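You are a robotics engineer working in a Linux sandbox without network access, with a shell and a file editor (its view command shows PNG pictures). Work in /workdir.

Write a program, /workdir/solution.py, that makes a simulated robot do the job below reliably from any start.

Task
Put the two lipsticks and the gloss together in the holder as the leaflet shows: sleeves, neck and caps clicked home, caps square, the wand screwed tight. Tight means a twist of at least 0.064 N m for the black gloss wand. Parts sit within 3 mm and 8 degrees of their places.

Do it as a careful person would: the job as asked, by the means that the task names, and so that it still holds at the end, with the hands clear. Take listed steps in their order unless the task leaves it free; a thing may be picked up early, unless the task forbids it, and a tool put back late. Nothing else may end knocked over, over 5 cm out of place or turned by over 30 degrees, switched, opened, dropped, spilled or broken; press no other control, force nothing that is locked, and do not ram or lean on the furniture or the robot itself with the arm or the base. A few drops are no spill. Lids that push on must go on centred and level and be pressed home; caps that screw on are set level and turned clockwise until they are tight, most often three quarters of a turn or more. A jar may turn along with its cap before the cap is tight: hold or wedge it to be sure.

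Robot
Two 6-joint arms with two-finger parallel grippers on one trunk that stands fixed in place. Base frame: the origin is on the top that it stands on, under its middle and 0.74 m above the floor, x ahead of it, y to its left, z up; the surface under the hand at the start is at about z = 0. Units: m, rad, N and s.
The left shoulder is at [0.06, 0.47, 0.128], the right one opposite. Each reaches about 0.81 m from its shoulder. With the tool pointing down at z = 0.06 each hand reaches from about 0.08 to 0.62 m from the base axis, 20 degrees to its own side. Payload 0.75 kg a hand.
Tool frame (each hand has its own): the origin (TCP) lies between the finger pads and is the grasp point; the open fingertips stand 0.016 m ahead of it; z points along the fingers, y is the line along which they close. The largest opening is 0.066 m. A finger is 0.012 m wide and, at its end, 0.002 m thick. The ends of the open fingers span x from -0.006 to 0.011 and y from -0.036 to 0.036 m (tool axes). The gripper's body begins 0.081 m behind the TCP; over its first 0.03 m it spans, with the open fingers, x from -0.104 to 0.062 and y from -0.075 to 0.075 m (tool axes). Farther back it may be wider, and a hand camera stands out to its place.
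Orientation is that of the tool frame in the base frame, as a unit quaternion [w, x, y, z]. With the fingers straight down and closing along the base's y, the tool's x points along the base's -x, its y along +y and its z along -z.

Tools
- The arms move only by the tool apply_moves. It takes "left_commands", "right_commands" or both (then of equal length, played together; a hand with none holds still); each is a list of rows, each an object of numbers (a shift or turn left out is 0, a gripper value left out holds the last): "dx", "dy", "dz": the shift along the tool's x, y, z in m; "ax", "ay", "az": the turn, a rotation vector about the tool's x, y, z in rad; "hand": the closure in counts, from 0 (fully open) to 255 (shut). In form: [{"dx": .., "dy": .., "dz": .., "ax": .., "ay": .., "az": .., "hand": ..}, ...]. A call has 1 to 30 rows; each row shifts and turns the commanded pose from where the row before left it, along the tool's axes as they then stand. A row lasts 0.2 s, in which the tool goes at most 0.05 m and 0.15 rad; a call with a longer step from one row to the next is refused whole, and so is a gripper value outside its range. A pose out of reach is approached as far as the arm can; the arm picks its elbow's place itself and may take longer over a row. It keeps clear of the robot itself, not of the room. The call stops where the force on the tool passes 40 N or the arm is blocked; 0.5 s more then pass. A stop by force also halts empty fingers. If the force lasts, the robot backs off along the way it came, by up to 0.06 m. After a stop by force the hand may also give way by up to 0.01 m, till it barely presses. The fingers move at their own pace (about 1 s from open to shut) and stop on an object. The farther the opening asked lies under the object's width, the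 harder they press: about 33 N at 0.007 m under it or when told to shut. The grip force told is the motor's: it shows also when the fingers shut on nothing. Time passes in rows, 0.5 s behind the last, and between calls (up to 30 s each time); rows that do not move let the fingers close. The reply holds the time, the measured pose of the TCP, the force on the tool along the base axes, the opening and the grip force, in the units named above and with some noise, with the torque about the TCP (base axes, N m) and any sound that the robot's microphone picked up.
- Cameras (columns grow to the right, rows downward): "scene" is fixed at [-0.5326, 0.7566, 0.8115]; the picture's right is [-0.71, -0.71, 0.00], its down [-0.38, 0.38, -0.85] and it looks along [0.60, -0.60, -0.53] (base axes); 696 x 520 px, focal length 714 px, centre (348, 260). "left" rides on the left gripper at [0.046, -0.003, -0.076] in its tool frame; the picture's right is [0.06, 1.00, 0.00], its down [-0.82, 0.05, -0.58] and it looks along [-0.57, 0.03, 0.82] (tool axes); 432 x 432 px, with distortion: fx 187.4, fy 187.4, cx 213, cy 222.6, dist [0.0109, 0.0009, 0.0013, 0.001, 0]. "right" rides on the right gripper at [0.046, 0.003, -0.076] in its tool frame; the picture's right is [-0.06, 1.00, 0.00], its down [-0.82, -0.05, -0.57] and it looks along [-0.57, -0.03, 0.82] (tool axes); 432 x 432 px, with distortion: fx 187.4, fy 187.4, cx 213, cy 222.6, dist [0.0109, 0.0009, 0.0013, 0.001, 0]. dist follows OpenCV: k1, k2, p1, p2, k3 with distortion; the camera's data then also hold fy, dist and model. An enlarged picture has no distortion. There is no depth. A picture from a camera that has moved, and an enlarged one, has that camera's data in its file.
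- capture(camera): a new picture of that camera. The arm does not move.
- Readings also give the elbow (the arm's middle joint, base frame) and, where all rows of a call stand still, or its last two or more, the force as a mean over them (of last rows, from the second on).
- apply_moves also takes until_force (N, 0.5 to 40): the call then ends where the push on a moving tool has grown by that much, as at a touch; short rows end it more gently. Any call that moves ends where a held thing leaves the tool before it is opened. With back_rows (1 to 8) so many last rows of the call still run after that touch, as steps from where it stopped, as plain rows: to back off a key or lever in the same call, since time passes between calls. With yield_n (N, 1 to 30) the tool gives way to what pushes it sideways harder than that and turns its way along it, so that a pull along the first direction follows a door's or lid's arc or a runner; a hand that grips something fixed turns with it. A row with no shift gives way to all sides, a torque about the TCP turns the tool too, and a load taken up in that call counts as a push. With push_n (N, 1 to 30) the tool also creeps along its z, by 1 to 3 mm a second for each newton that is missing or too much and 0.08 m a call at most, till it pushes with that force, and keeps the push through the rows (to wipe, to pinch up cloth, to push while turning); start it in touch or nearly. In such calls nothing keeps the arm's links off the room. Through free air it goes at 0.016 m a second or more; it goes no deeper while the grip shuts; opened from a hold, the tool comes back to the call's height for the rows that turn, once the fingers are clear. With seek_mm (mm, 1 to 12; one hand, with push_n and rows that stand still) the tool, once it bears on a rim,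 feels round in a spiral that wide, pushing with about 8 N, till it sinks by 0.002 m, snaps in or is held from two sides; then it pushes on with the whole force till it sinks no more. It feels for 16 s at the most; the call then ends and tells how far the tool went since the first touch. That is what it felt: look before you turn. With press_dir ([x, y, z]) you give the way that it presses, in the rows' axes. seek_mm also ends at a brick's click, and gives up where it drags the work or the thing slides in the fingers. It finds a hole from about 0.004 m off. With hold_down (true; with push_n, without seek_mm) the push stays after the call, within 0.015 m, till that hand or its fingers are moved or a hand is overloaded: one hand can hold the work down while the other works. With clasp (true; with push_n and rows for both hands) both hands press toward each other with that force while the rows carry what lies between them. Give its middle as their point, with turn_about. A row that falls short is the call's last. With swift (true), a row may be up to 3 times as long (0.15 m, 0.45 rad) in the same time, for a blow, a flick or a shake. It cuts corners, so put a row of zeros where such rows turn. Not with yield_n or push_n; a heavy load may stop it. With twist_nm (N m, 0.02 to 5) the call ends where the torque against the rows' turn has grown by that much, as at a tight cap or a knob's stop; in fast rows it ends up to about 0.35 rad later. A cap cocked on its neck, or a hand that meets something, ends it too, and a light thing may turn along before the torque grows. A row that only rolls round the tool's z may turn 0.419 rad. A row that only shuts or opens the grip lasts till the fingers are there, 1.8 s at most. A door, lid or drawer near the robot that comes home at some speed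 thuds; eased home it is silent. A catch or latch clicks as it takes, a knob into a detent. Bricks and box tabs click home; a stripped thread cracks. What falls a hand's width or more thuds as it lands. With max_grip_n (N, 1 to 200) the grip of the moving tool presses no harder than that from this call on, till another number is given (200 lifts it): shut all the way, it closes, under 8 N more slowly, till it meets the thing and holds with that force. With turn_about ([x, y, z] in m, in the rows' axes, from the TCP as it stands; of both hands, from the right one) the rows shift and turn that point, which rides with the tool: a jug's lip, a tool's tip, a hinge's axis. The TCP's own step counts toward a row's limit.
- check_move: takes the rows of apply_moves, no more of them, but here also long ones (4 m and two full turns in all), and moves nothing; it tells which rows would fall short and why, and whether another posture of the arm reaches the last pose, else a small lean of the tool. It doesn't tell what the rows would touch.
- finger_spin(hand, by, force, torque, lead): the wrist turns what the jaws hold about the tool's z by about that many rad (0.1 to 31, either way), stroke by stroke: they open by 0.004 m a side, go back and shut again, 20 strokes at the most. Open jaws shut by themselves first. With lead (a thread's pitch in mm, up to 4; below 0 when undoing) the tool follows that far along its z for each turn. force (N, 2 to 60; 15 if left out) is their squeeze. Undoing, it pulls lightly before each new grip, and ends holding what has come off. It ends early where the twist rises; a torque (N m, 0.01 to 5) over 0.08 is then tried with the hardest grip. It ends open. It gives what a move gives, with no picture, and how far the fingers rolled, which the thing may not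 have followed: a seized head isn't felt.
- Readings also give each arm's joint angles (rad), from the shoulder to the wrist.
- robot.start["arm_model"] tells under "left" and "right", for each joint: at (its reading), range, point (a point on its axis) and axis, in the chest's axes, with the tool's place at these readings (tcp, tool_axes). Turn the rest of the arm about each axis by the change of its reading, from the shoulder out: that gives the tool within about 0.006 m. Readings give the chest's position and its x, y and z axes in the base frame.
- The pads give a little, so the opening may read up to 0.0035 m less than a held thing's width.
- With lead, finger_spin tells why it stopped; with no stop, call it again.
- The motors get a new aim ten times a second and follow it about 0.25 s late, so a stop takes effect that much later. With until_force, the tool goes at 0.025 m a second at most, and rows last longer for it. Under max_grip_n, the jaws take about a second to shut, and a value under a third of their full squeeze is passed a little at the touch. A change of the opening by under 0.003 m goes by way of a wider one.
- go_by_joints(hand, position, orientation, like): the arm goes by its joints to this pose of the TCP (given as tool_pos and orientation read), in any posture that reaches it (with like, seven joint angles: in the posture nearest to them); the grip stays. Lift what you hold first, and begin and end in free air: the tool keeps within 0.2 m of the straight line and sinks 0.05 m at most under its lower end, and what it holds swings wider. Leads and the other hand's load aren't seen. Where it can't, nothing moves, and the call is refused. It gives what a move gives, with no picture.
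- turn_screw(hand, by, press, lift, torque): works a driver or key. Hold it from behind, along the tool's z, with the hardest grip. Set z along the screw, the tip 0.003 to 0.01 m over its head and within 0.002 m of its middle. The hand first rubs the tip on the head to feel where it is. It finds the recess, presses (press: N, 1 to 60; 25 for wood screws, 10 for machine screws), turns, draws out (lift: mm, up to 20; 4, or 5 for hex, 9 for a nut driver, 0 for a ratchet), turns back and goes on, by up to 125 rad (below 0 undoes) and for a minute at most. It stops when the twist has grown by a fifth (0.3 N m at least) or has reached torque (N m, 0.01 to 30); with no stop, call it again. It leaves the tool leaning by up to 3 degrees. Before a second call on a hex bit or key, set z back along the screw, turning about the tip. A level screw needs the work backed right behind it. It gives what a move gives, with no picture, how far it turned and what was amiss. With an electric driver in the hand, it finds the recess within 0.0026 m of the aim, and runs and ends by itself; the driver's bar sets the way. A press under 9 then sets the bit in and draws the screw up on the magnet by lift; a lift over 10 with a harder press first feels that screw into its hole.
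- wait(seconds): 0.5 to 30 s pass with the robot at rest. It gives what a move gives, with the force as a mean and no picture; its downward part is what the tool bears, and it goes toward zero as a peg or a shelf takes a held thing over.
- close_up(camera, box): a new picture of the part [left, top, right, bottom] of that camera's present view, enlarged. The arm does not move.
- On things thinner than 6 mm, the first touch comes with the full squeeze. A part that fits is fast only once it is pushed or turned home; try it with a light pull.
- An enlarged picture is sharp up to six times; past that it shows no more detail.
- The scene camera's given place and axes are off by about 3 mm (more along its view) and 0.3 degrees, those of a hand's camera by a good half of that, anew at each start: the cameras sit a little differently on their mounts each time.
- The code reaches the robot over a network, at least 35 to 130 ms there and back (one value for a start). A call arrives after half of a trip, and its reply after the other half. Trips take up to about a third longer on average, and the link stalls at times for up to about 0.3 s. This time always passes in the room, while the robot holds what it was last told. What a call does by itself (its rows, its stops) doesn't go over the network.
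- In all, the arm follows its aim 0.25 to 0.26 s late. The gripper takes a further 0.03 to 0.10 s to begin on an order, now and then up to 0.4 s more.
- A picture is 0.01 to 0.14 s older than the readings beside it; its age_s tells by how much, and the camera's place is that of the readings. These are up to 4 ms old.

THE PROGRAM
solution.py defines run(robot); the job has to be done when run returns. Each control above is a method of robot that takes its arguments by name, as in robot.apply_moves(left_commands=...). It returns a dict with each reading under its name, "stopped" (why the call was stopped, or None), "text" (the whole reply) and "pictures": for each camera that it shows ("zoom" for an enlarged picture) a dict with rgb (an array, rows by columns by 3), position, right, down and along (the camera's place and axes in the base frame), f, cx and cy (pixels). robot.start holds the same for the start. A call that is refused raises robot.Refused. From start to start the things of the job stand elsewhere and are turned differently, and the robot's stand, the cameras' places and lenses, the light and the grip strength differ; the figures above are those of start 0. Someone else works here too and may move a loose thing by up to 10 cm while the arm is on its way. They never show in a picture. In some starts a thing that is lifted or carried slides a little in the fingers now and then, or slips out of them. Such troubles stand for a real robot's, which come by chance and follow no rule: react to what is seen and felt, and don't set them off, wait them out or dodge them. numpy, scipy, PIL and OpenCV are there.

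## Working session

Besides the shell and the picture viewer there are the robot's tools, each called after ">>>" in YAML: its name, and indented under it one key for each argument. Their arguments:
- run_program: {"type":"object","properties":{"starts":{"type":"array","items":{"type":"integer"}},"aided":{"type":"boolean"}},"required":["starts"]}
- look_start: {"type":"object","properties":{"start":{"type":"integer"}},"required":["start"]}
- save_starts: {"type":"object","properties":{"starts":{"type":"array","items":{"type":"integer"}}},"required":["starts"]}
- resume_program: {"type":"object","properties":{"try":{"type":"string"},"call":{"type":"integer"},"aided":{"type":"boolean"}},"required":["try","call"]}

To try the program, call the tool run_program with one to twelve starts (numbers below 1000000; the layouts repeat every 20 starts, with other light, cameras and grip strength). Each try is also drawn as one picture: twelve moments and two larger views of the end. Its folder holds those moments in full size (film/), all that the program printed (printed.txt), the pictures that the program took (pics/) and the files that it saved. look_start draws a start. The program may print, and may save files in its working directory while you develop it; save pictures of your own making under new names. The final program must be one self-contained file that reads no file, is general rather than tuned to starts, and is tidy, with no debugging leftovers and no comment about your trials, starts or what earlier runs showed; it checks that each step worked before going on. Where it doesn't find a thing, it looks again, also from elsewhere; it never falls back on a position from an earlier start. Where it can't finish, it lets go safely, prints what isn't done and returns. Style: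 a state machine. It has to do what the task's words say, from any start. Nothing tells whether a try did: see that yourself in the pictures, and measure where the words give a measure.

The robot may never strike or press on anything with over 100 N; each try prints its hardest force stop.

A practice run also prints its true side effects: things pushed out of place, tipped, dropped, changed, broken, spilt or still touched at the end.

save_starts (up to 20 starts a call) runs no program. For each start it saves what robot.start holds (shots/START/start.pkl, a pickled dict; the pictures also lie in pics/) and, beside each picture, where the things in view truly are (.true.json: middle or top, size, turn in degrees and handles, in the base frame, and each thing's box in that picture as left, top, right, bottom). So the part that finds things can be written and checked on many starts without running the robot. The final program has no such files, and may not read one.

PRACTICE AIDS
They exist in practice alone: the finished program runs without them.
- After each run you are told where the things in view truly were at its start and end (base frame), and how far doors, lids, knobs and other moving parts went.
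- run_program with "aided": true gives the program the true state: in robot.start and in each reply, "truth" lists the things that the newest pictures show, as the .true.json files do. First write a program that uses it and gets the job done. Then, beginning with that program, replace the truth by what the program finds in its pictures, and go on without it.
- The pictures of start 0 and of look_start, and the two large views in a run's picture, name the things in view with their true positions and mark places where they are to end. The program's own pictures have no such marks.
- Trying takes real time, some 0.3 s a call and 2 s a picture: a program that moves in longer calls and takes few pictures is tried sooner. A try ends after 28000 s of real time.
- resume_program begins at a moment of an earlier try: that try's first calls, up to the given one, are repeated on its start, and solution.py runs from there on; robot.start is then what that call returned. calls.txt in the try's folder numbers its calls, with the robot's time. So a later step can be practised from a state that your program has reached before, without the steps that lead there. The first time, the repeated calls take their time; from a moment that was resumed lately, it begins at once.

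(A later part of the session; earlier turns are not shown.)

```bash
cd /workdir; cat src/e_arm.py src/h_planning.py
```

```text
# ---------------------------------------------------------------------------- arms

SAG = np.array([0, 0.2, 0.1, 0.5, 0.25, 0]) * DEG  # per N m of the arm's weight
FRICTION = np.array([0.16, 0.42, 0.38, 0.12, 0.21, 0.12]) * DEG
LOAD_FRICTION = np.array([0, 0.105, 0, 0, 0, 0]) * DEG  # per N m
STIFFNESS = np.array([55, 265, 227, 10.4, 37, 10.4])  # N m per rad
FINE = 0.12 * DEG  # a joint is not driven against its friction for less
SCATTER = 0.25 * DEG  # of where a joint comes to rest
PICTURE_SIZE = 432


class Stopped(Exception):
    """The robot ended a move early."""


def row_of(step):
    return dict(zip(("dx", "dy", "dz", "ax", "ay", "az"), step.tolist()))


class Arm:
    """One arm, steered in true poses, with its joints' sag and friction allowed for."""

    def __init__(self, robot, name, calibration, sounds):
        self.robot, self.name, self.calibration, self.sounds = robot, name, calibration, sounds
        model = robot.start["arm_model"][name]
        chest = np.array(robot.start["chest position"])
        self.linkage = Linkage(np.round(chest, 3) + model["point"][1])
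        self.side = np.sign(self.linkage.shoulder[1])
        u, _, vt = np.linalg.svd(np.array(model["tool_axes"]).T)
        self.lens = View(robot.start["pictures"][name])
        self.mount = inverse(pose(chest + model["tcp"], u @ vt)) @ self.lens.pose
        self.trim = np.eye(4)  # what the last picture showed beyond the calibration
        self.failures = []  # joint angles at which a move went wrong
        self.read(robot.start)
        self.anchor()

    def read(self, reply):
        w, *xyz = reply[f"{self.name}_orientation"]
        self.q = self.linkage.joints(pose(reply[f"{self.name}_tool_pos"], Rotation.from_quat([*xyz, w]).as_matrix()))
        self.opening = reply[f"{self.name}_width"]
        self.sounds += re.findall(r"snap|pop", str(reply.get("heard", "")))

    def anchor(self):
        """Takes note that the robot now holds the arm where it is."""
        self.aim = self.q - self.rest_band(self.q)[0]

    @property
    def tool(self):
        return self.trim @ self.calibration.true_tool(self, self.q, self.calibration.errors(self))

    @property
    def empty(self):
        return self.opening < 2 * MM

    @property
    def offsets(self):
        return self.calibration.errors(self)[:6]

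    @property
    def camera_in_tool(self):
        return nudged(self.mount, self.calibration.errors(self)[10:])

    def joints(self, T):
        """The readings at which the tool truly has that pose."""
        q = self.linkage.joints(inverse(self.trim) @ T) - self.offsets
        q[1:5] -= self.calibration.errors(self)[6:10] * (self.linkage.weight(q)[1:5] - USUAL_LOAD)
        return q

    def rest_band(self, q):
        """The middle and half width of the range, off their aim, in which the joints come to rest."""
        load = self.linkage.weight(q)
        return SAG * load, FRICTION + LOAD_FRICTION * np.abs(load)

    def rows_to(self, aim):
        """The rows that take the commanded pose to that of these joint angles."""
        for count in itertools.count(int(np.abs(aim - self.aim).max() / 0.145) + 1):
            poses = self.linkage.tool(np.linspace(self.aim, aim, count + 1))
            steps = inverse(poses[:-1]) @ poses[1:]
            steps = np.c_[steps[:, :3, 3], turn_vector(steps[:, :3, :3])]
            if (np.linalg.norm(steps.reshape(-1, 2, 3), axis=2) < (0.049, 0.148)).all():
                self.aim = aim
                return [row_of(step) for step in steps]

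    def command(self, rows, **options):
        reply = self.robot.apply_moves(**{f"{self.name}_commands": rows}, **options)
        self.read(reply)
        return reply

    def send(self, rows, **options):
        for k in range(0, len(rows), 30):
            reply = self.command(rows[k:k + 30], **options)
            if reply["stopped"] or "out of reach" in reply["text"]:
                self.anchor()
                raise Stopped(reply["stopped"] or "a pose is out of reach")

    def follow(self, path, learn=True):
        """Runs through a list of joint readings, and learns from where it ends."""
        rows, last, expected, lean = [], self.q, self.q, 0
        for q in path:
            sag, friction = self.rest_band(q)
            lean = np.clip(lean + (q - last) / FINE, -1, 1)
            aim = q - sag + friction * lean
            expected = np.clip(expected, aim + sag - friction, aim + sag + friction)
            rows += self.rows_to(aim)
            last = q
        self.send(rows)
        if learn:
            miss = self.q - expected
            self.aim = self.aim + miss - 0.65 * miss.clip(-SCATTER, SCATTER)

    def move(self, goal, step=0.012):
        """Goes to a pose in a straight line, easing in and out."""
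        start = self.tool
        swing = np.linalg.norm(turn_vector(start[:3, :3].T @ goal[:3, :3]))
        count = int(1.5 * max(distance(start, goal) / step, swing / 0.12)) + 1
        shares = (1 - np.cos(np.linspace(0, np.pi, count + 1)[1:])) / 2
        self.follow([self.joints(between(start, goal, share)) for share in shares])

    def eased(self, path, step=0.04):
        """Joint readings along a path, one for each row, easing in and out."""
        path = np.array(path)
        shifts = np.linalg.norm(np.diff(self.linkage.tool(path)[:, :3, 3], axis=0), axis=1)
        rows = np.r_[0, np.maximum(shifts / step, np.abs(np.diff(path, axis=0)).max(1) / 0.12).cumsum()]
        shares = np.linspace(0, 1, int(np.ceil(1.25 * rows[-1])) + 1)[1:]
        shares -= np.sin(2 * np.pi * shares) / (8 * np.pi)
        return np.stack([np.interp(shares * rows[-1], rows, column) for column in path.T], 1)

    def miss(self, goal, point, height=1.0):
        """How far a point of the hand, or one a finger's length from it, is off; that share of its height counts."""
        shift = (carry(self.tool, point) - carry(goal, point)) * (1, 1, height)
        return max(np.linalg.norm(shift), 0.05 * np.linalg.norm(turn_vector(goal[:3, :3].T @ self.tool[:3, :3])))

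    def settle(self, goal, tolerance, point, height=1.0, tries=3):
        """Corrects the pose in free air till a point of the hand is that near to its place."""
        for _ in range(tries):
            if self.miss(goal, point, height) > tolerance:
                self.follow([self.joints(goal)])

    def press(self, point, force):
        """Adds a downward force at a point of the hand, without shifting the hand sideways."""
        self.send(self.rows_to(self.aim + self.linkage.torques(self.q, point, -force * UP) / STIFFNESS))

    def rest(self):
        """Takes the drive off the joints, so that they do not creep on."""
        self.follow([self.q], learn=False)

    def feel_for_hole(self, way):
        """Feels round on the rim that the held part bears on, and pushes it that way where it passes."""
        way = way @ self.tool[:3, :3]
        if not self.command([{"dz": 0}] * 5, push_n=12, seek_mm=3, press_dir=way.tolist())["stopped"]:
            self.command([row_of(2 * MM * way)] * 5, until_force=1)  # only a stop takes the push off
        self.anchor()

    def roll(self, angle, count, **options):
        """Turns the wrist alone, clockwise, in so many rows; false if a twist given as an option ends that."""
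        self.aim = self.aim + self.linkage.sense * angle * np.eye(6)[5]
        try:
            self.send([{"az": angle / count}] * count, **options)
        except Stopped as stop:
            if "torque grew" not in str(stop):
                raise
            return False
        return True

    def set_opening(self, opening, force=200):
        self.send([{"hand": int(round(255 * np.clip(1 - opening / FULL_OPENING, 0, 1)))}], max_grip_n=force)

    def photograph(self, bodies, box=(0, 0, PICTURE_SIZE, PICTURE_SIZE)):
        """A view from the hand's camera, placed by the board where the bodies don't hide it."""
        view = View(self.robot.close_up(camera=self.name, box=[int(b) for b in box])["pictures"]["zoom"])
        return self.place_view(view, bodies)

    def place_view(self, view, bodies=()):
        q = self.linkage.joints(view.pose @ inverse(self.mount))
        view.agreement = self.calibration.update(self, view, q, bodies)
        view.board = self.calibration.board
        self.trim = view.pose @ inverse(self.calibration.true_tool(self, q, self.calibration.errors(self)) @ self.camera_in_tool)
        return view

    def zoom_at(self, points, bodies, least=36):
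        """An enlarged view of some points, of at least so many pixels round them."""
        pixels = self.lens.pixels(carry(inverse(self.tool @ self.camera_in_tool), points))
        half = int(np.clip(np.ptp(pixels, axis=0).max() / 2 + least / 3, least, 120))
        middle = ((pixels.min(0) + pixels.max(0)) // 2).clip(half, PICTURE_SIZE - half)
        return self.photograph(bodies, (*(middle - half), *(middle + half)))


# ---------------------------------------------------------------------------- planning

PAD = np.array([3.6, 0, 13]) * MM
GRIP_HEIGHTS = {CASE: (18, 15, 12), TUBE: (55, 45, 33, 20), SLEEVE: (41, 34, 24, 14), BULLET: (25.5, 22, 16, 10),
                CAP: (40, 36, 25, 14), NECK: (18.5, 10), WAND: (73, 71)}  # mm: from the top end, then from the side
END_TILTS = np.arange(-30, 31, 10) * DEG
SIDE_TILTS = np.outer((1, -1), (35, 45, 55, 65, 75, 90, 105, 115, 125, 135, 145)).ravel() * DEG
HEADINGS = np.arange(0, 360, 15) * DEG
FINGER_GAPS = {6 * MM: 0, 3 * MM: 0.5}  # room beside a part, and what speaks against it
DETOUR = 4  # the cost of putting a part down on the way
HOVER = 18 * MM
TRAVEL_LEVEL = 90 * MM
SCREW_HEIGHT, SCREW_BITE = 90 * MM, 1.5 * MM  # the TCP on the wand, and the wand's axis from it toward the pads' middle
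BODY_SLABS = [  # two opposite corners of each, in mm
    ((-30, -75, -68), (33, 75, -68)), ((-30, -75, -95), (33, 75, -95)), ((33, -22, -68), (62, 22, -84)),
    ((-45, -24, -100), (-103, 24, -93)), ((-112, -24, -110), (-95, 24, -150)), ((62, -22, -111), (30, 22, -140)),
    ((-32, -32, -170), (32, 32, -170)), ((-32, -32, -220), (32, 32, -220))]


def outline_points(corners, step):
    """Points along a closed polygon, at most that far apart."""
    return np.vstack([np.linspace(a, b, int(np.linalg.norm(b - a) / step) + 1, endpoint=False)
                      for a, b in zip(corners, np.roll(corners, 1, 0))])


def hand_points(opening, step=9 * MM):
    """Points all over the hand, in the tool frame."""
    finger = np.vstack([outline_points(finger_section(back, opening), step * (1 + back / 60))
                        for back in (0, 5, 11, 19, 29, 42, 58, 74)])
    body = [outline_points(np.array([a, (a[0], b[1], a[2]), b, (b[0], a[1], b[2])]) * MM, 2 * step) for a, b in BODY_SLABS]
    return np.vstack([finger, finger * (1, -1, 1), *body])


HAND_HULL = hand_points(20 * MM, step=1)


def hand_bodies(arm):
    """The corners of an arm's two fingers and of its gripper's body."""
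    finger = np.vstack([finger_section(back, arm.opening) for back in (0, 52, 74)])
    return [carry(arm.tool, points) for points in (finger, finger * (1, -1, 1), HAND_HULL[HAND_HULL[:, 2] < -60 * MM])]


def hold_at(height, tilt, shift=0.0):
    """A part's pose in the tool frame when the pads have it at that height on its axis."""
    R = tool_axes(0, tilt)
    return inverse(pose((shift, 0, height) - R @ PAD, R))


def holds(solid):
    """The ways to hold a solid, each after what speaks against it."""
    end, *sides = np.array(GRIP_HEIGHTS[solid]) * MM
    found = [(0.0, hold_at(end, tilt)) for tilt in END_TILTS]
    bites = {5 * MM: 0.2, (-2 if solid.square else 2.5) * MM: 1.0}
    for (k, height), tilt, bite in itertools.product(enumerate(sides), SIDE_TILTS, bites):
        centred = 3 * MM * abs(np.sin(tilt)) + 5 * MM * abs(np.cos(tilt))
        found.append((0.2 * k + bites[bite], hold_at(height, tilt, np.sign(tilt) * (bite - centred))))
    return found


def held_width(solid, hold):
    height = carry(inverse(hold), PAD)[2]
    bottoms, tops, widths = solid.sections.T
    return widths[(bottoms < height + 2.5 * MM) & (tops > height - 2.5 * MM)].max(initial=widths.min())


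def grips(arm, solid, hold):
    """Whether the width between the pads is that of the solid, held so."""
    return -3.5 * MM < arm.opening - held_width(solid, hold) < MM


def unspun(hold):
    """The hold with the part turned about its axis till its y lies along the tool's."""
    return hold @ pose(R=about_z(np.arctan2(-hold[1, 0], hold[1, 1])))


def spun_like(solid, T, model):
    """The pose turned about the solid's axis toward the model, as far as the solid's symmetry allows."""
    M = T[:3, :3].T @ model[:3, :3]
    spin = np.arctan2(M[1, 0] - M[0, 1], M[0, 0] + M[1, 1])
    return T @ pose(R=about_z(spin - solid.square * wrapped(spin, np.pi / 2)))


def squared(solid, hold):
    """The hold once the pads have centred the part and laid it flat between them."""
    pinch = carry(inverse(hold), PAD)[2] * UP
    axis = unit(hold[:3, 2] * (1, 0, 1))
    flat = pose(R=np.stack([np.cross((0, 1, 0), axis), (0, 1, 0), axis], 1))
    R = spun_like(solid, flat, hold)[:3, :3]
    return pose(carry(hold, pinch) * (1, 0, 1) - R @ pinch, R)


def backed_off(tools, rise):
    """Poses that much higher, reached without moving along the line on which the fingers close."""
    way = UP - tools[..., 2:3, 1] * tools[..., :3, 1]
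    return pose(tools[..., :3, 3] + np.asarray(rise)[..., None] * way / np.maximum(way[..., 2:], 0.3), tools[..., :3, :3])


def strain(arm, tools):
    """What each pose asks of the arm; infinite beyond its joints' ranges, under the table and by the other arm."""
    q = arm.linkage.joints(tools)
    room = np.minimum(q - JOINT_LOW, JOINT_HIGH - q)
    cost = (np.clip(1 - room / 0.3, 0, None) ** 2).sum(1) + 0.4 * q[:, 3] ** 2 + 0.03 * q[:, 5] ** 2
    cost += sum(DETOUR * np.exp(-((q - failed) ** 2).sum(1) / 0.3) for failed in arm.failures)
    lowest = (tools[:, 2, :3] @ HAND_HULL.T).min(1) + tools[:, 2, 3]
    across = -arm.side * (tools[:, 1, 3:] - tools[:, 1, 2:3] * (0, HAND_LENGTH))
    return np.where((room.min(1) > 0.08) & (lowest > 0) & (across.max(1) < 0.2), cost, np.inf)


@dataclass
class Move:
    """A pose at which a hand closes, opens or looks."""
    cost: float = np.inf
    arm: Arm = None
    tool: np.ndarray = None
    opening: float = FULL_OPENING
    rise: float = 0.0  # how far above it the hand arrives

    @property
    def hover(self):
        return backed_off(self.tool, self.rise)


class Choice:
    """Poses that would serve one purpose, with what they cost before the things around them are counted."""

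    def __init__(self, arm, tools, costs, opening, rises=0.0):
        self.arm, self.tools, self.opening = arm, tools, opening
        self.rises = np.broadcast_to(rises, len(tools))
        self.costs = costs + strain(arm, tools)
        usable = np.isfinite(self.costs)
        self.costs[usable] += 0.5 * strain(arm, backed_off(tools[usable], self.rises[usable]))
        self.least = self.costs.min()

    def best(self, scene, limit=np.inf, skip=None):
        points = hand_points(self.opening)
        wanted = np.clip(4.8 * MM - 0.11 * points[:, 2], 0, 12 * MM)
        order, move = np.argsort(self.costs), Move()
        for batch in np.array_split(order, len(order) // 24 + 1):
            batch = batch[self.costs[batch] < min(limit, move.cost)]
            if not len(batch):
                break
            room = np.min([scene.clearance(carry_each(backed_off(self.tools[batch], rise), points), skip) / wanted
                           for rise in (0, HOVER)], (0, 2))
            elbows, wrists, _, _ = self.arm.linkage.links(self.arm.linkage.joints(self.tools[batch]))
            room = np.minimum(room, (post_clearance(np.linspace(elbows, wrists, 12)).min(0) - 20 * MM) / (15 * MM))
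            costs = np.where(room > 0.15, self.costs[batch] + 4 * np.clip(1 - room, 0, None) ** 2, np.inf)
            if costs.min() < move.cost:
                k = batch[costs.argmin()]
                move = Move(costs.min(), self.arm, self.tools[k], self.opening, self.rises[k])
        return move


def cheapest(moves):
    return min(moves, key=lambda move: move.cost, default=Move())


class Planner:
    """Finds how one part gets nearer to its seat: straight in, or stood up or laid down on a free spot first."""

    def __init__(self, scene, arms, part):
        self.scene, self.arms, self.part = scene, arms, part
        self.yaws = np.arange(0, 360, 90 if part.solid.square else 10) * DEG
        self.seats = scene.seat(part) @ pose(R=about_z(self.yaws))
        self.stops, self.stop_costs = self.stopovers()

    def free_spots(self):
        """The roomiest level place in each patch of the work area, and its room."""
        x, y = np.meshgrid(np.arange(-20, 12) * 0.01, np.arange(-36, 36) * 0.01, indexing="ij")
        places = carry(self.scene.calibration.board, np.stack([x, y, 0 * x], -1))
        places = places.reshape(4, 8, 8, 9, 3).transpose(0, 2, 1, 3, 4).reshape(32, 72, 3)
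        places[..., 2] = self.scene.floor(places)
        reach = self.part.solid.length / 2 + 8 * MM
        level = np.ptp(self.scene.floor(places[:, :, None] + reach * compass(8)), axis=2) < MM
        room = level * self.scene.clearance(places + 12 * MM * UP, self.part, floor=False)
        best = np.arange(32), room.argmax(1)
        roomy = room[best] > reach + 10 * MM
        return places[best][roomy], room[best][roomy]

    def stopovers(self):
        """The poses in which the part can be left on the way, and what the rest of the way then costs."""
        solid = self.part.solid
        spots, room = self.free_spots()
        drawbacks = 2 * (25 * MM / room) ** 2 + (np.linalg.norm(spots - self.seats[0, :3, 3], axis=1) / 0.3) ** 2
        end = hold_at(GRIP_HEIGHTS[solid][0] * MM, 0)
        stops, costs = [], []
        for tilt in (0, 90 * DEG, -90 * DEG)[solid is WAND:]:
            turns = np.tile(about_z(HEADINGS) @ about_y(tilt), (len(spots), 1, 1))
            poses = self.scene.rested(solid, pose(np.repeat(spots, len(HEADINGS), 0) - turns @ solid.middle, turns))
            if tilt:
                grips = [pose(R=about_z(yaw)) @ inverse(hold_at(GRIP_HEIGHTS[solid][1] * MM, lean * DEG))
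                         for yaw in (0, np.pi) for lean in (55, -35)]
                onward = DETOUR + np.min([strain(arm, poses @ grip) for arm in self.arms for grip in grips], 0).clip(0, DETOUR)
            else:
                onward = np.min([Choice(arm, self.seats @ inverse(end), 0, 0, self.seat_rise).least
                                 + strain(arm, backed_off(poses @ pose(R=about_z(yaw)) @ inverse(end), 2 * HOVER))
                                 for arm in self.arms for yaw in np.arange(4) * np.pi / 2], 0).clip(0, 1.5 * DETOUR)
            stops.append(poses)
            costs.append(DETOUR + onward + np.repeat(drawbacks, len(HEADINGS)))
        return np.vstack(stops), np.concatenate(costs)

    @property
    def seat_rise(self):
        return self.part.depth + HOVER * 2 / 3

    def placings(self, arm, hold):
        """The choice of seating a part that is held so, and that of putting it down."""
        opening = held_width(self.part.solid, hold) + 8 * MM
        grip = inverse(unspun(hold))
        lean = np.arccos(np.clip(-hold[2, 2], -1, 1))
        spare = carry(grip, finger_section(0, 0))[:, 2].min() - self.part.sunk
        cost = (lean / (20 * DEG)) ** 2 if spare > (MM if self.part.solid in CLICKING else -3.5 * MM) else np.inf
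        tools = self.seats @ grip
        hidden = tools[:, 1, 0] ** 2  # the waiting hand looks along y, and should see a swing between the pads
        return (Choice(arm, tools, cost + 0.4 * hidden, opening, self.seat_rise),
                Choice(arm, self.stops @ grip, self.stop_costs, opening, HOVER))

    def pickings(self, arm, hold, cost):
        """The choices of closing on the part where it lies so as to hold it so."""
        solid = self.part.solid
        top = self.part.hull[:, 2].max()
        for (gap, tightness), skew in itertools.product(FINGER_GAPS.items(), (0, 12, 24) if solid.square else (0,)):
            yaws = np.r_[self.yaws + skew * DEG, self.yaws - skew * DEG] if skew else self.yaws
            tools = self.part.pose @ pose(R=about_z(yaws)) @ inverse(hold)
            opening = held_width(solid, hold) * (np.cos(skew * DEG) + np.sin(skew * DEG)) + 2 * gap
            tips = carry_each(tools, np.vstack([finger_section(0, opening) * (1, side, 1) for side in (1, -1)]))
            costs = cost + tightness + (skew / 12) ** 2 + 4 * tools[:, 2, 1] ** 2
            yield Choice(arm, tools, costs, opening, top + HOVER - tips[..., 2].min(1))

    def pick(self):
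        """The grasp that begins the cheapest way on."""
        options = []
        for arm, (cost, hold) in itertools.product(self.arms, holds(self.part.solid)):
            pickings = [choice for choice in self.pickings(arm, hold, cost) if np.isfinite(choice.least)]
            if pickings:
                placings = self.placings(arm, hold)
                options.append((min(c.least for c in pickings), min(c.least for c in placings), pickings, placings))
        best, lowest = Move(), np.inf
        for pick_bound, place_bound, pickings, placings in sorted(options, key=lambda option: option[0] + option[1]):
            if pick_bound + place_bound >= lowest:
                break
            move = cheapest(choice.best(self.scene, lowest - place_bound) for choice in pickings)
            if move.cost + place_bound < lowest:
                onward = cheapest(choice.best(self.scene, lowest - move.cost, self.part) for choice in placings)
                if move.cost + onward.cost < lowest:
                    best, lowest = move, move.cost + onward.cost
        return best

    def place(self, arm, hold, reluctance):
        """Where to take a part that is held so, and whether that is its seat."""
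        seating, stop = (choice.best(self.scene, skip=self.part) for choice in self.placings(arm, hold))
        seating.cost += reluctance
        return cheapest((seating, stop)), seating.cost < stop.cost


def screwing_grasp(scene, arms, part):
    """A grasp from straight above, with the wrist's axis near the seat's and room for the wrist to roll."""
    tools = pose(carry(scene.seat(part), SCREW_HEIGHT * UP), tool_axes(HEADINGS)) @ pose((-SCREW_BITE, 0, 0))
    return cheapest(Choice(arm, tools, (arm.linkage.sense * arm.linkage.joints(tools)[:, 5] + 0.6) ** 2,
                           part.solid.width + 24 * MM, 2 * HOVER).best(scene) for arm in arms)


def viewpoint(scene, arms, part, side):
    """A pose from which a hand's camera sees a part from near and from about that side."""
    heading, tilt, reach = (a.ravel() for a in np.meshgrid(HEADINGS, np.arange(-40, 61, 10) * DEG, (0.12, 0.15, 0.19)))
    turns = tool_axes(heading, tilt)
    sight = -turns[:, :, 2]
    rays = part.middle + sight[:, None] * np.arange(0.015, 0.12, 0.005)[:, None]
    costs = (np.arccos(np.clip(sight @ side, -1, 1)) / (25 * DEG)) ** 2 + reach / 0.04
    costs += 4 * (scene.clearance(rays, part).min(1) < 3 * MM)
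    return cheapest(Choice(arm, pose(part.middle + reach[:, None] * sight - turns @ arm.mount[:3, 3], turns),
                           costs, arm.opening).best(scene) for arm in arms)


def stretch(scene, arm, start, end, points):
    """Joint readings from start to end, raised at the shoulder till the points pass clear; and the least room."""
    raising = np.array([0, -1.0, 0, 0, 0, 0])
    lifts = np.arange(0, 0.7, 0.035)
    straight = np.linspace(start, end, int(np.abs((end - start) * (3, 3, 2, 1, 1, 0.7)).max() / 0.15) + 2)
    tools = arm.linkage.tool(straight[:, None] + lifts[:, None] * raising + arm.offsets)
    swept = carry_each(tools.reshape(-1, 4, 4), points)
    room = np.minimum(scene.clearance(swept) - 15 * MM, swept[..., 2] - TRAVEL_LEVEL).min(1).reshape(len(straight), -1)
    needed = ndimage.maximum_filter1d(np.minimum(room, 0).argmax(1), 3)
    needed = np.minimum(np.maximum.accumulate(needed), np.maximum.accumulate(needed[::-1])[::-1])
    return straight + lifts[needed, None] * raising, room[np.arange(len(straight)), needed].min()


def route(scene, arm, goal, opening, load):
    """Joint readings that take the hand and its load up, and those that take it across and down to a pose."""
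    points = np.vstack([hand_points(arm.opening, 30 * MM), hand_points(opening, 30 * MM), np.reshape(load, (-1, 3))])
    end, ready = arm.joints(goal), arm.joints(pose((0.27, 0.4 * arm.linkage.shoulder[1], 0.16), tool_axes(0)))
    across, room = stretch(scene, arm, arm.q, end, points)
    if room < -8 * MM:
        legs, rooms = zip(stretch(scene, arm, arm.q, ready, points), stretch(scene, arm, ready, end, points))
        across = np.vstack(legs) if min(rooms) > room else across
    return arm.eased([arm.q, across[0]]), np.vstack([arm.eased(across), arm.eased([across[-1], end])])
```

```bash
cd /workdir; cat src/a_geometry.py src/b_shapes.py src/b_solids.py
```

```text
"""Puts the two lipsticks and the gloss together in their holder.

The hands' cameras calibrate both arms against the work board and find the parts by fitting
models of them to edges and colours. A state machine then takes the parts in the leaflet's order:
it looks, plans a grasp, picks, stands a part up or passes it on where needed, inserts it and
checks the result.
"""
import copy
import itertools
import re
from collections import Counter
from dataclasses import dataclass, field
from functools import cached_property

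import cv2
import numpy as np
from scipy import ndimage
from scipy.spatial.transform import Rotation

MM = 1e-3
DEG = np.pi / 180
UP = np.array([0.0, 0.0, 1.0])


# ---------------------------------------------------------------------------- poses

def dot(a, b):
    return np.einsum("...i,...i", a, b)


def unit(v):
    return v / np.sqrt(dot(v, v) + 1e-24)[..., None]


def turn(vector):
    """The rotation matrix of a rotation vector."""
    return cv2.Rodrigues(np.asarray(vector, float))[0]


def turn_vector(R):
    return Rotation.from_matrix(R).as_rotvec()


def about_axis(angle, first, second):
    R = np.tile(np.eye(3), np.shape(angle) + (1, 1))
    R[..., first, first] = R[..., second, second] = np.cos(angle)
    R[..., second, first] = np.sin(angle)
    R[..., first, second] = -R[..., second, first]
    return R


def about_z(angle):
    return about_axis(angle, 0, 1)


def about_y(angle):
    return about_axis(angle, 2, 0)


def pose(position=(0, 0, 0), R=np.eye(3)):
    """A pose, or a stack of them."""
    T = np.tile(np.eye(4), np.broadcast_shapes(np.shape(position)[:-1], R.shape[:-2]) + (1, 1))
    T[..., :3, 3], T[..., :3, :3] = position, R
    return T


def inverse(T):
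    return np.linalg.inv(T)


def carry(T, points):
    return (np.reshape(points, (-1, 3)) @ T[:3, :3].T + T[:3, 3]).reshape(np.shape(points))


def carry_each(poses, points):
    """The points under each of a stack of poses."""
    return points @ poses[:, :3, :3].transpose(0, 2, 1) + poses[:, None, :3, 3]


def nudged(T, step):
    """The pose shifted and turned along its own axes by six numbers."""
    return T @ pose(step[:3], turn(step[3:6]))


def shifted(T, shift):
    return pose(T[:3, 3] + shift, T[:3, :3])


def between(A, B, share):
    swing = turn_vector(A[:3, :3].T @ B[:3, :3])
    return pose(A[:3, 3] + share * (B[:3, 3] - A[:3, 3]), A[:3, :3] @ turn(share * swing))


def flat_pose(x, y, yaw):
    return pose((x, y, 0), about_z(yaw))


def distance(A, B):
    return np.linalg.norm(A[:3, 3] - B[:3, 3])


def angle_between(a, b):
    return np.arccos(np.clip(a @ b, -1, 1))


def wrapped(angle, period=2 * np.pi):
    return (angle + period / 2) % period - period / 2


def tool_axes(heading, tilt=0.0):
    """Fingers down, the camera looking along the heading; a tilt swings the fingers that way."""
    return about_z(heading) @ about_y(np.pi - tilt)


# ---------------------------------------------------------------------------- arm geometry

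UPPER_ARM, FOREARM, HAND_LENGTH, ELBOW_CRANK = 0.3059, 0.3, 0.1998, 0.196
JOINT_LOW = np.array([-2.0, -1.6, 0.5, -2.4, 0.3, -2.9])
JOINT_HIGH = np.array([2.6, 1.15, 2.9, 2.4, 2.12, 2.9])


class Linkage:
    """Waist, shoulder, elbow, forearm roll, wrist pitch and wrist roll of one arm."""

    def __init__(self, shoulder):
        self.shoulder = np.asarray(shoulder)
        self.sense = -np.sign(shoulder[1])

    def links(self, q):
        """The elbow, the wrist, the forearm's axes and the tool's axes, for joint angles or a stack of them."""
        q = np.moveaxis(q, -1, 0)
        waist = about_z(self.sense * q[0])
        forearm = waist @ about_y(q[1] + q[2])
        elbow = self.shoulder + UPPER_ARM * (waist @ about_y(q[1] + ELBOW_CRANK))[..., 2]
        tool = forearm @ about_z(self.sense * q[3]) @ about_y(q[4]) @ about_z(self.sense * q[5])
        return elbow, elbow + FOREARM * forearm[..., 2], forearm, tool

    def tool(self, q):
        _, wrist, _, axes = self.links(q)
        return pose(wrist + HAND_LENGTH * axes[..., 2], axes)

    def joints(self, T):
        """The joint angles for a tool pose or a stack of them; out of reach, those of the stretched arm."""
        x, y, z = np.moveaxis(T[..., :3, 3] - HAND_LENGTH * T[..., :3, 2] - self.shoulder, -1, 0)
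        span, azimuth, lean = np.sqrt(x * x + y * y + z * z), np.arctan2(y, x), np.arctan2(np.hypot(x, y), z)
        excess = UPPER_ARM ** 2 - FOREARM ** 2
        upper = lean - np.arccos(np.clip((span ** 2 + excess) / (2 * UPPER_ARM * span), -1, 1)) - ELBOW_CRANK
        fore = lean + np.arccos(np.clip((span ** 2 - excess) / (2 * FOREARM * span), -1, 1))
        M = about_y(-fore) @ about_z(-azimuth) @ T[..., :3, :3]
        return np.stack([self.sense * azimuth, upper, fore - upper,
                         self.sense * np.arctan2(M[..., 1, 2], M[..., 0, 2]), np.arccos(np.clip(M[..., 2, 2], -1, 1)),
                         self.sense * np.arctan2(M[..., 2, 1], -M[..., 2, 0])], -1)

    def torques(self, q, point, force):
        """The joint torques that a force at a point of the hand makes."""
        elbow, wrist, forearm, tool = self.links(q)
        pitch_axis = (forearm @ about_z(self.sense * q[3]))[:, 1]
        axes = np.array([self.sense * UP, forearm[:, 1], forearm[:, 1],
                         self.sense * forearm[:, 2], pitch_axis, self.sense * tool[:, 2]])
        origins = np.array([self.shoulder, self.shoulder, elbow, wrist, wrist, wrist])
        return (np.cross(point - origins, force) * axes).sum(1)

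    def weight(self, q):
        """The joint torques of the arm's own weight."""
        elbow, wrist, forearm, tool = self.links(q)
        outward = np.cross(forearm[:, 1], UP)
        load = self.torques(q, wrist + tool @ (-0.01, 0, 0.075), -8.8 * UP)
        load[1:3] += 1.0 * forearm[:, 2] @ outward
        load[1] += 11.6 * (elbow - self.shoulder) @ outward
        return load


# ---------------------------------------------------------------------------- shapes

GREEN_INSIDE, GREEN_OUTSIDE, PAPER_INSIDE = (-1, 1, 0), (1, -1, 0), (-0.6, 0, 1)
BRIGHT_INSIDE, DARK_INSIDE, RED_INSIDE = (0.3, 0.1, 0.2), (-0.2, -0.2, -0.2), (1, -0.5, -0.5)


def rectangle_edges(x, y, z, size_x, size_y, step, corner, contrast):
    """Rows of point, tangent and contrast round a level rectangle; lengths in mm."""
    rows = []
    for nx, ny in ((1, 0), (0, 1), (-1, 0), (0, -1)):
        half = (size_y if nx else size_x) / 2 - corner
        for s in np.linspace(-half, half, max(2, int(2 * half / step) + 1)):
            point = (x + nx * size_x / 2 - ny * s, y + ny * size_y / 2 + nx * s, z)
            rows.append([*np.multiply(point, MM), -ny, nx, 0, *contrast])
    return rows


def circle_edges(x, y, z, radius, contrast):
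    return [[(x + radius * np.cos(a)) * MM, (y + radius * np.sin(a)) * MM, z * MM,
             -np.sin(a), np.cos(a), 0, *contrast] for a in np.arange(12) * np.pi / 6]


class Drawing:
    """Fixed edges with a known change of colour across them; the first rows are the bold ones."""

    def __init__(self, bold, fine=()):
        self.rows = np.array([*bold, *fine], float)
        self.bold = len(bold)

    def edges(self, eye, coarse):
        rows = self.rows[:self.bold] if coarse else self.rows
        return rows[:, :3], rows[:, 3:6], rows[:, 6:]


def block(x, y, top, size_x, size_y):
    """A box that stands on the table, as its pose and half sizes; lengths in mm."""
    return pose(np.array([x, y, top / 2]) * MM), np.array([size_x, size_y, top]) * MM / 2


BOX_CORNERS = np.array(list(itertools.product((-1, 1), repeat=3)))
BOARD_TOP, HOLDER_TOP = 8 * MM, 30 * MM
BOARD_SLAB = block(0, 0, 8, 240, 540)
BOARD_BLOCKS = [block(0, 182, 24, 34, 116), block(-75, -182, 24, 34, 116), block(5, -152, 24, 30, 30),
                block(80, -215, 70, 28, 28)]
BOARD = Drawing(
    rectangle_edges(0, 0, 7.2, 240, 539.8, 10, 15, GREEN_INSIDE)
    + rectangle_edges(0, 182, 24, 34.1, 116, 6, 4, BRIGHT_INSIDE)
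    + rectangle_edges(-75, -182, 24, 34.1, 116, 6, 4, BRIGHT_INSIDE)
    + rectangle_edges(5, -152, 24, 30.1, 30.1, 6, 4, BRIGHT_INSIDE),
    [row for x, y, radius in ((0, 153, 8.45), (0, 211, 8.45), (-75, -153, 6.6), (-75, -211, 6.6), (5, -152, 6.6))
     for row in circle_edges(x, y, 24, radius, DARK_INSIDE)])

HOLDER_ON_BOARD = np.array([-10 * MM, 0, 0])
HOLDER_BLOCK = block(0, 0, 30, 70, 184)
HOLDER_LABELS = pose(np.array([-25, 0, 30]) * MM), np.array([7, 83, 0]) * MM
POCKET_PITCH = 58
HOLDER = Drawing(
    rectangle_edges(0, 0, 30, 70, 184.2, 4, 4, GREEN_OUTSIDE),
    [row for k, mouth in ((1, 24.1), (0, 24.1), (-1, 21.3))
     for row in rectangle_edges(0, k * POCKET_PITCH, 30, mouth, mouth, 5, 4, DARK_INSIDE)
     + rectangle_edges(-25, k * POCKET_PITCH, 30, 13.2, 47.4, 3, 2, RED_INSIDE)])

LEAFLET_WIDTH, LEAFLET_HEIGHT, LEAFLET_LEAN = 420 * MM, 265 * MM, 0.51
LEAFLET_SLOPE = np.array([LEAFLET_LEAN, 0, 1])
LEAFLET = Drawing(
    [[2 * MM, y, 2 * MM, 0, -1, 0, *PAPER_INSIDE] for y in np.linspace(-0.2, 0.2, 41)]
    + [[*(z * LEAFLET_SLOPE + (0, side * LEAFLET_WIDTH / 2, 0)), *(-side * unit(LEAFLET_SLOPE)), *PAPER_INSIDE]
       for z in np.linspace(0.006, 0.06, 10) for side in (1, -1)])

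FINGER_TIP = np.array([3.6, 0, 16]) * MM
FULL_OPENING = 66 * MM


def finger_section(back, opening):
    """The corners of the +y finger's section, that many mm behind its tip: outer, then inner."""
    near, far = 8.5 + 0.2 * back, -1.3 - 0.36 * back
    inner, outer = 0.1 * back, min(2.25 + 0.44 * back, 25)
    corners = np.array([[near, outer], [far, outer], [far, inner], [near, inner]])
    return np.c_[corners, np.full(4, 16 - back)] * MM + (0, opening / 2, 0)


def finger_drawing(opening):
    """The fingertips' outline as the hand's own camera sees it."""
    tip, root = finger_section(0, opening), finger_section(24, opening)
    rows = []
    for start, end, count in ((root[0], tip[0], 10), (tip[3], tip[2], 5), (tip[2], root[2], 10)):
        for share in np.linspace(0.15, 0.85, count):
            point, tangent = start + share * (end - start), unit(end - start)
            rows.append([*point, *tangent, *DARK_INSIDE])
            rows.append([*point * (1, -1, 1), *tangent * (-1, 1, -1), *DARK_INSIDE])
    return Drawing(rows)


class Solid:
    """A part's shape: sections (bottom, top, width) along z from its foot, in mm, square or round.

    bores are the widths and heights of its openings, slant is the slope of a cut top,
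    ridges are the heights of a thread's turns, and lying are the tilts at which it rests on its side.
    """

    def __init__(self, sections, square=False, bores=(), slant=0.0, ridges=(), lying=(90,)):
        self.sections = np.array(sections, float) * MM
        self.square, self.slant, self.rests = square, slant, np.array([0, 180, *lying]) * DEG
        self.length, self.width = self.sections[:, 1].max(), self.sections[:, 2].max()
        rows = [[*(self.sections[-1, 2] / 2 * out + z * MM * UP), *np.cross(UP, out), *out, *out, 3 * MM, 0.5]
                for z in ridges for out in compass(12)]
        self.texture, flanks = len(rows), []
        for bottom, top, width in self.sections:
            rows += (self.box_rows if square else self.rim_rows)(bottom, top, width / 2)
            heights, step = spaced(bottom, top - slant * width / 2, 5 * MM)
            flanks += [(z, width / 2, side, step) for z in heights for side in (1, -1) if not square]
        self.bores = np.reshape(bores, (-1, 2)) * MM
        for width, z in self.bores:
            radius, facing = width / 2, UP if z > 0 else -UP
            rows += [[*(radius * out + z * UP), *np.cross(UP, out), *facing, *facing, radius * np.pi / 6, 2.2]
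                     for out in compass(12)]
        self.rows, self.flanks = np.array(rows), np.array(flanks).reshape(-1, 4)
        self.skin, self.hull = self.surface(4 * MM), self.surface(12 * MM)
        self.core = np.array([0.3 * width * out + z * UP for bottom, top, width in self.sections if width > 8 * MM
                              for z in spaced(bottom, top - slant * width / 2, 12 * MM)[0] for out in compass(4)])
        self.middle = (self.core[0, 2] + self.core[-1, 2]) / 2 * UP

    @staticmethod
    def box_rows(bottom, top, half):
        """Rows of point, tangent, both faces' normals, length and weight as an inner edge."""
        rows = []
        for out in compass(4):
            along = np.cross(UP, out)
            places, step = spaced(-half + MM, half - MM, 5 * MM)
            rows += [[*((half - EDGE_ROUNDING) * out + s * along + (z - EDGE_ROUNDING * facing) * UP), *along, *out,
                      *(facing * UP), step, 0.4] for s in places for z, facing in ((bottom, -1), (top, 1))]
            heights, step = spaced(bottom + MM, top - MM, 6 * MM)
            rows += [[*((half - EDGE_ROUNDING) * (out + along) + z * UP), *UP, *out, *along, step, 0.3] for z in heights]
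        return rows

    def rim_rows(self, bottom, top, radius):
        rows = []
        for out in compass(12):
            along = np.cross(UP, out)
            rows.append([*(radius * out + bottom * UP), *along, *out, *-UP, radius * np.pi / 6, 0.5])
            rows.append([*(radius * out + (top + self.slant * radius * (out[0] - 1)) * UP),
                         *unit(along + self.slant * along[0] * UP), *out, *unit(UP - (self.slant, 0, 0)),
                         radius * np.pi / 6, 0.5])
        return rows

    def above(self, height):
        """The same solid, showing only above that height on its axis."""
        upper = copy.copy(self)
        upper.rows, upper.core = self.rows[self.rows[:, 2] > height], self.core[self.core[:, 2] > height]
        upper.flanks = self.flanks[self.flanks[:, 0] > height]
        return upper

    def outline(self, eyes):
        """For eyes in the part's frame: the edges' points, tangents and seen lengths, and which are outline."""
        count = len(eyes)
        sight = unit(eyes[:, None] - self.rows[:, :3])
        first, second = dot(sight, self.rows[:, 6:9]), dot(sight, self.rows[:, 9:12])
        inner = np.minimum(first, second) > 0
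        weights = np.clip(8 * np.maximum(first, second), 0, 1) * np.where(inner, self.rows[:, 13], 1)
        weights *= self.rows[:, 12] * np.sqrt(1.0001 - dot(sight, self.rows[:, 3:6]) ** 2)
        points, tangents = (np.broadcast_to(self.rows[:, k:k + 3], sight.shape) for k in (0, 3))
        if not self.square:
            z, radius, side, step = self.flanks.T
            reach = np.maximum(np.hypot(eyes[:, :1], eyes[:, 1:2]), radius)
            bearing = np.arctan2(eyes[:, 1:2], eyes[:, :1]) + side * np.arccos(radius / reach)
            flank = np.stack([radius * np.cos(bearing), radius * np.sin(bearing), np.tile(z, (count, 1))], 2)
            points = np.concatenate([points, flank], 1)
            tangents = np.concatenate([tangents, np.broadcast_to(UP, flank.shape)], 1)
            weights = np.c_[weights, step * (reach - radius) / np.hypot(reach, eyes[:, 2:] - z)]
            inner = np.c_[inner, np.zeros(flank.shape[:2], bool)]
        if len(self.sections) > 1:
            ray = eyes[:, None] - points
            for bottom, top, width in self.sections:
                for level in (bottom, top):
                    share = (level - points[..., 2]) / (ray[..., 2] + 1e-9)
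                    x, y = (points[..., k] + share * ray[..., k] for k in (0, 1))
                    weights *= (share < 1e-4) | (x * x + y * y > (width / 2 - 0.4 * MM) ** 2)
        return points, tangents, weights, ~inner

    def edges(self, eye, coarse):
        points, tangents, weights, outer = (a[0] for a in self.outline(eye[None]))
        seen = (weights > 0.7 * MM) & (outer | (not coarse))
        seen[:self.texture] = False
        return points[seen], tangents[seen], None

    def surface(self, step):
        """Points all over the surface, about that far apart."""
        points = []
        for bottom, top, width in self.sections:
            ring = compass(8 * int(np.pi * width / step / 8 + 1)) * width / 2
            if self.square:
                ring *= width / 2 / np.abs(ring).max(1, keepdims=True)
            tops = top + self.slant * (ring[:, :1] - width / 2)
            points += [ring + (bottom + share * (tops - bottom)) * UP
                       for share in np.linspace(0, 1, int((top - bottom) / step) + 2)]
            points += [ring[::2] / 2 + z * UP for z in (bottom, top - self.slant * width / 2)]
        return np.vstack(points)

    def clearance(self, points):
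        """How far points in the part's frame lie outside it."""
        side = np.abs(points[..., :2]).max(-1) if self.square else np.linalg.norm(points[..., :2], axis=-1)
        gaps = []
        for bottom, top, width in self.sections:
            a, b = side - width / 2, np.abs(points[..., 2] - (bottom + top) / 2) - (top - bottom) / 2
            gaps.append(np.hypot(np.maximum(a, 0), np.maximum(b, 0)) + np.minimum(np.maximum(a, b), 0))
        return np.min(gaps, 0)


def spaced(low, high, step):
    """The middles of equal pieces of a range, and their length."""
    count = max(2, round((high - low) / step))
    return low + (np.arange(count) + 0.5) * (high - low) / count, (high - low) / count


def compass(count):
    angles = np.arange(count) * 2 * np.pi / count
    return np.stack([np.cos(angles), np.sin(angles), np.zeros(count)], 1)


EDGE_ROUNDING = 0.2 * MM
CASE = Solid([(0, 24, 22)], square=True, bores=[(16.4, 24)])
TUBE = Solid([(0, 66, 19)], square=True, bores=[(12.9, 66)])
SLEEVE = Solid([(0, 48, 15.7)], bores=[(13.5, 48)])
BULLET = Solid([(0, 36, 11.8)], slant=0.62)
CAP = Solid([(0, 51, 22)], square=True, bores=[(17.5, 0)])
NECK = Solid([(0, 8, 12), (8, 12, 18), (12, 22, 12.4)], bores=[(7, 0), (9.9, 22)], ridges=(15, 17.5, 20),
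             lying=[105])
WAND = Solid([(0, 10, 5), (10, 54, 3.4), (54, 88, 19)], lying=(83, 90))
```

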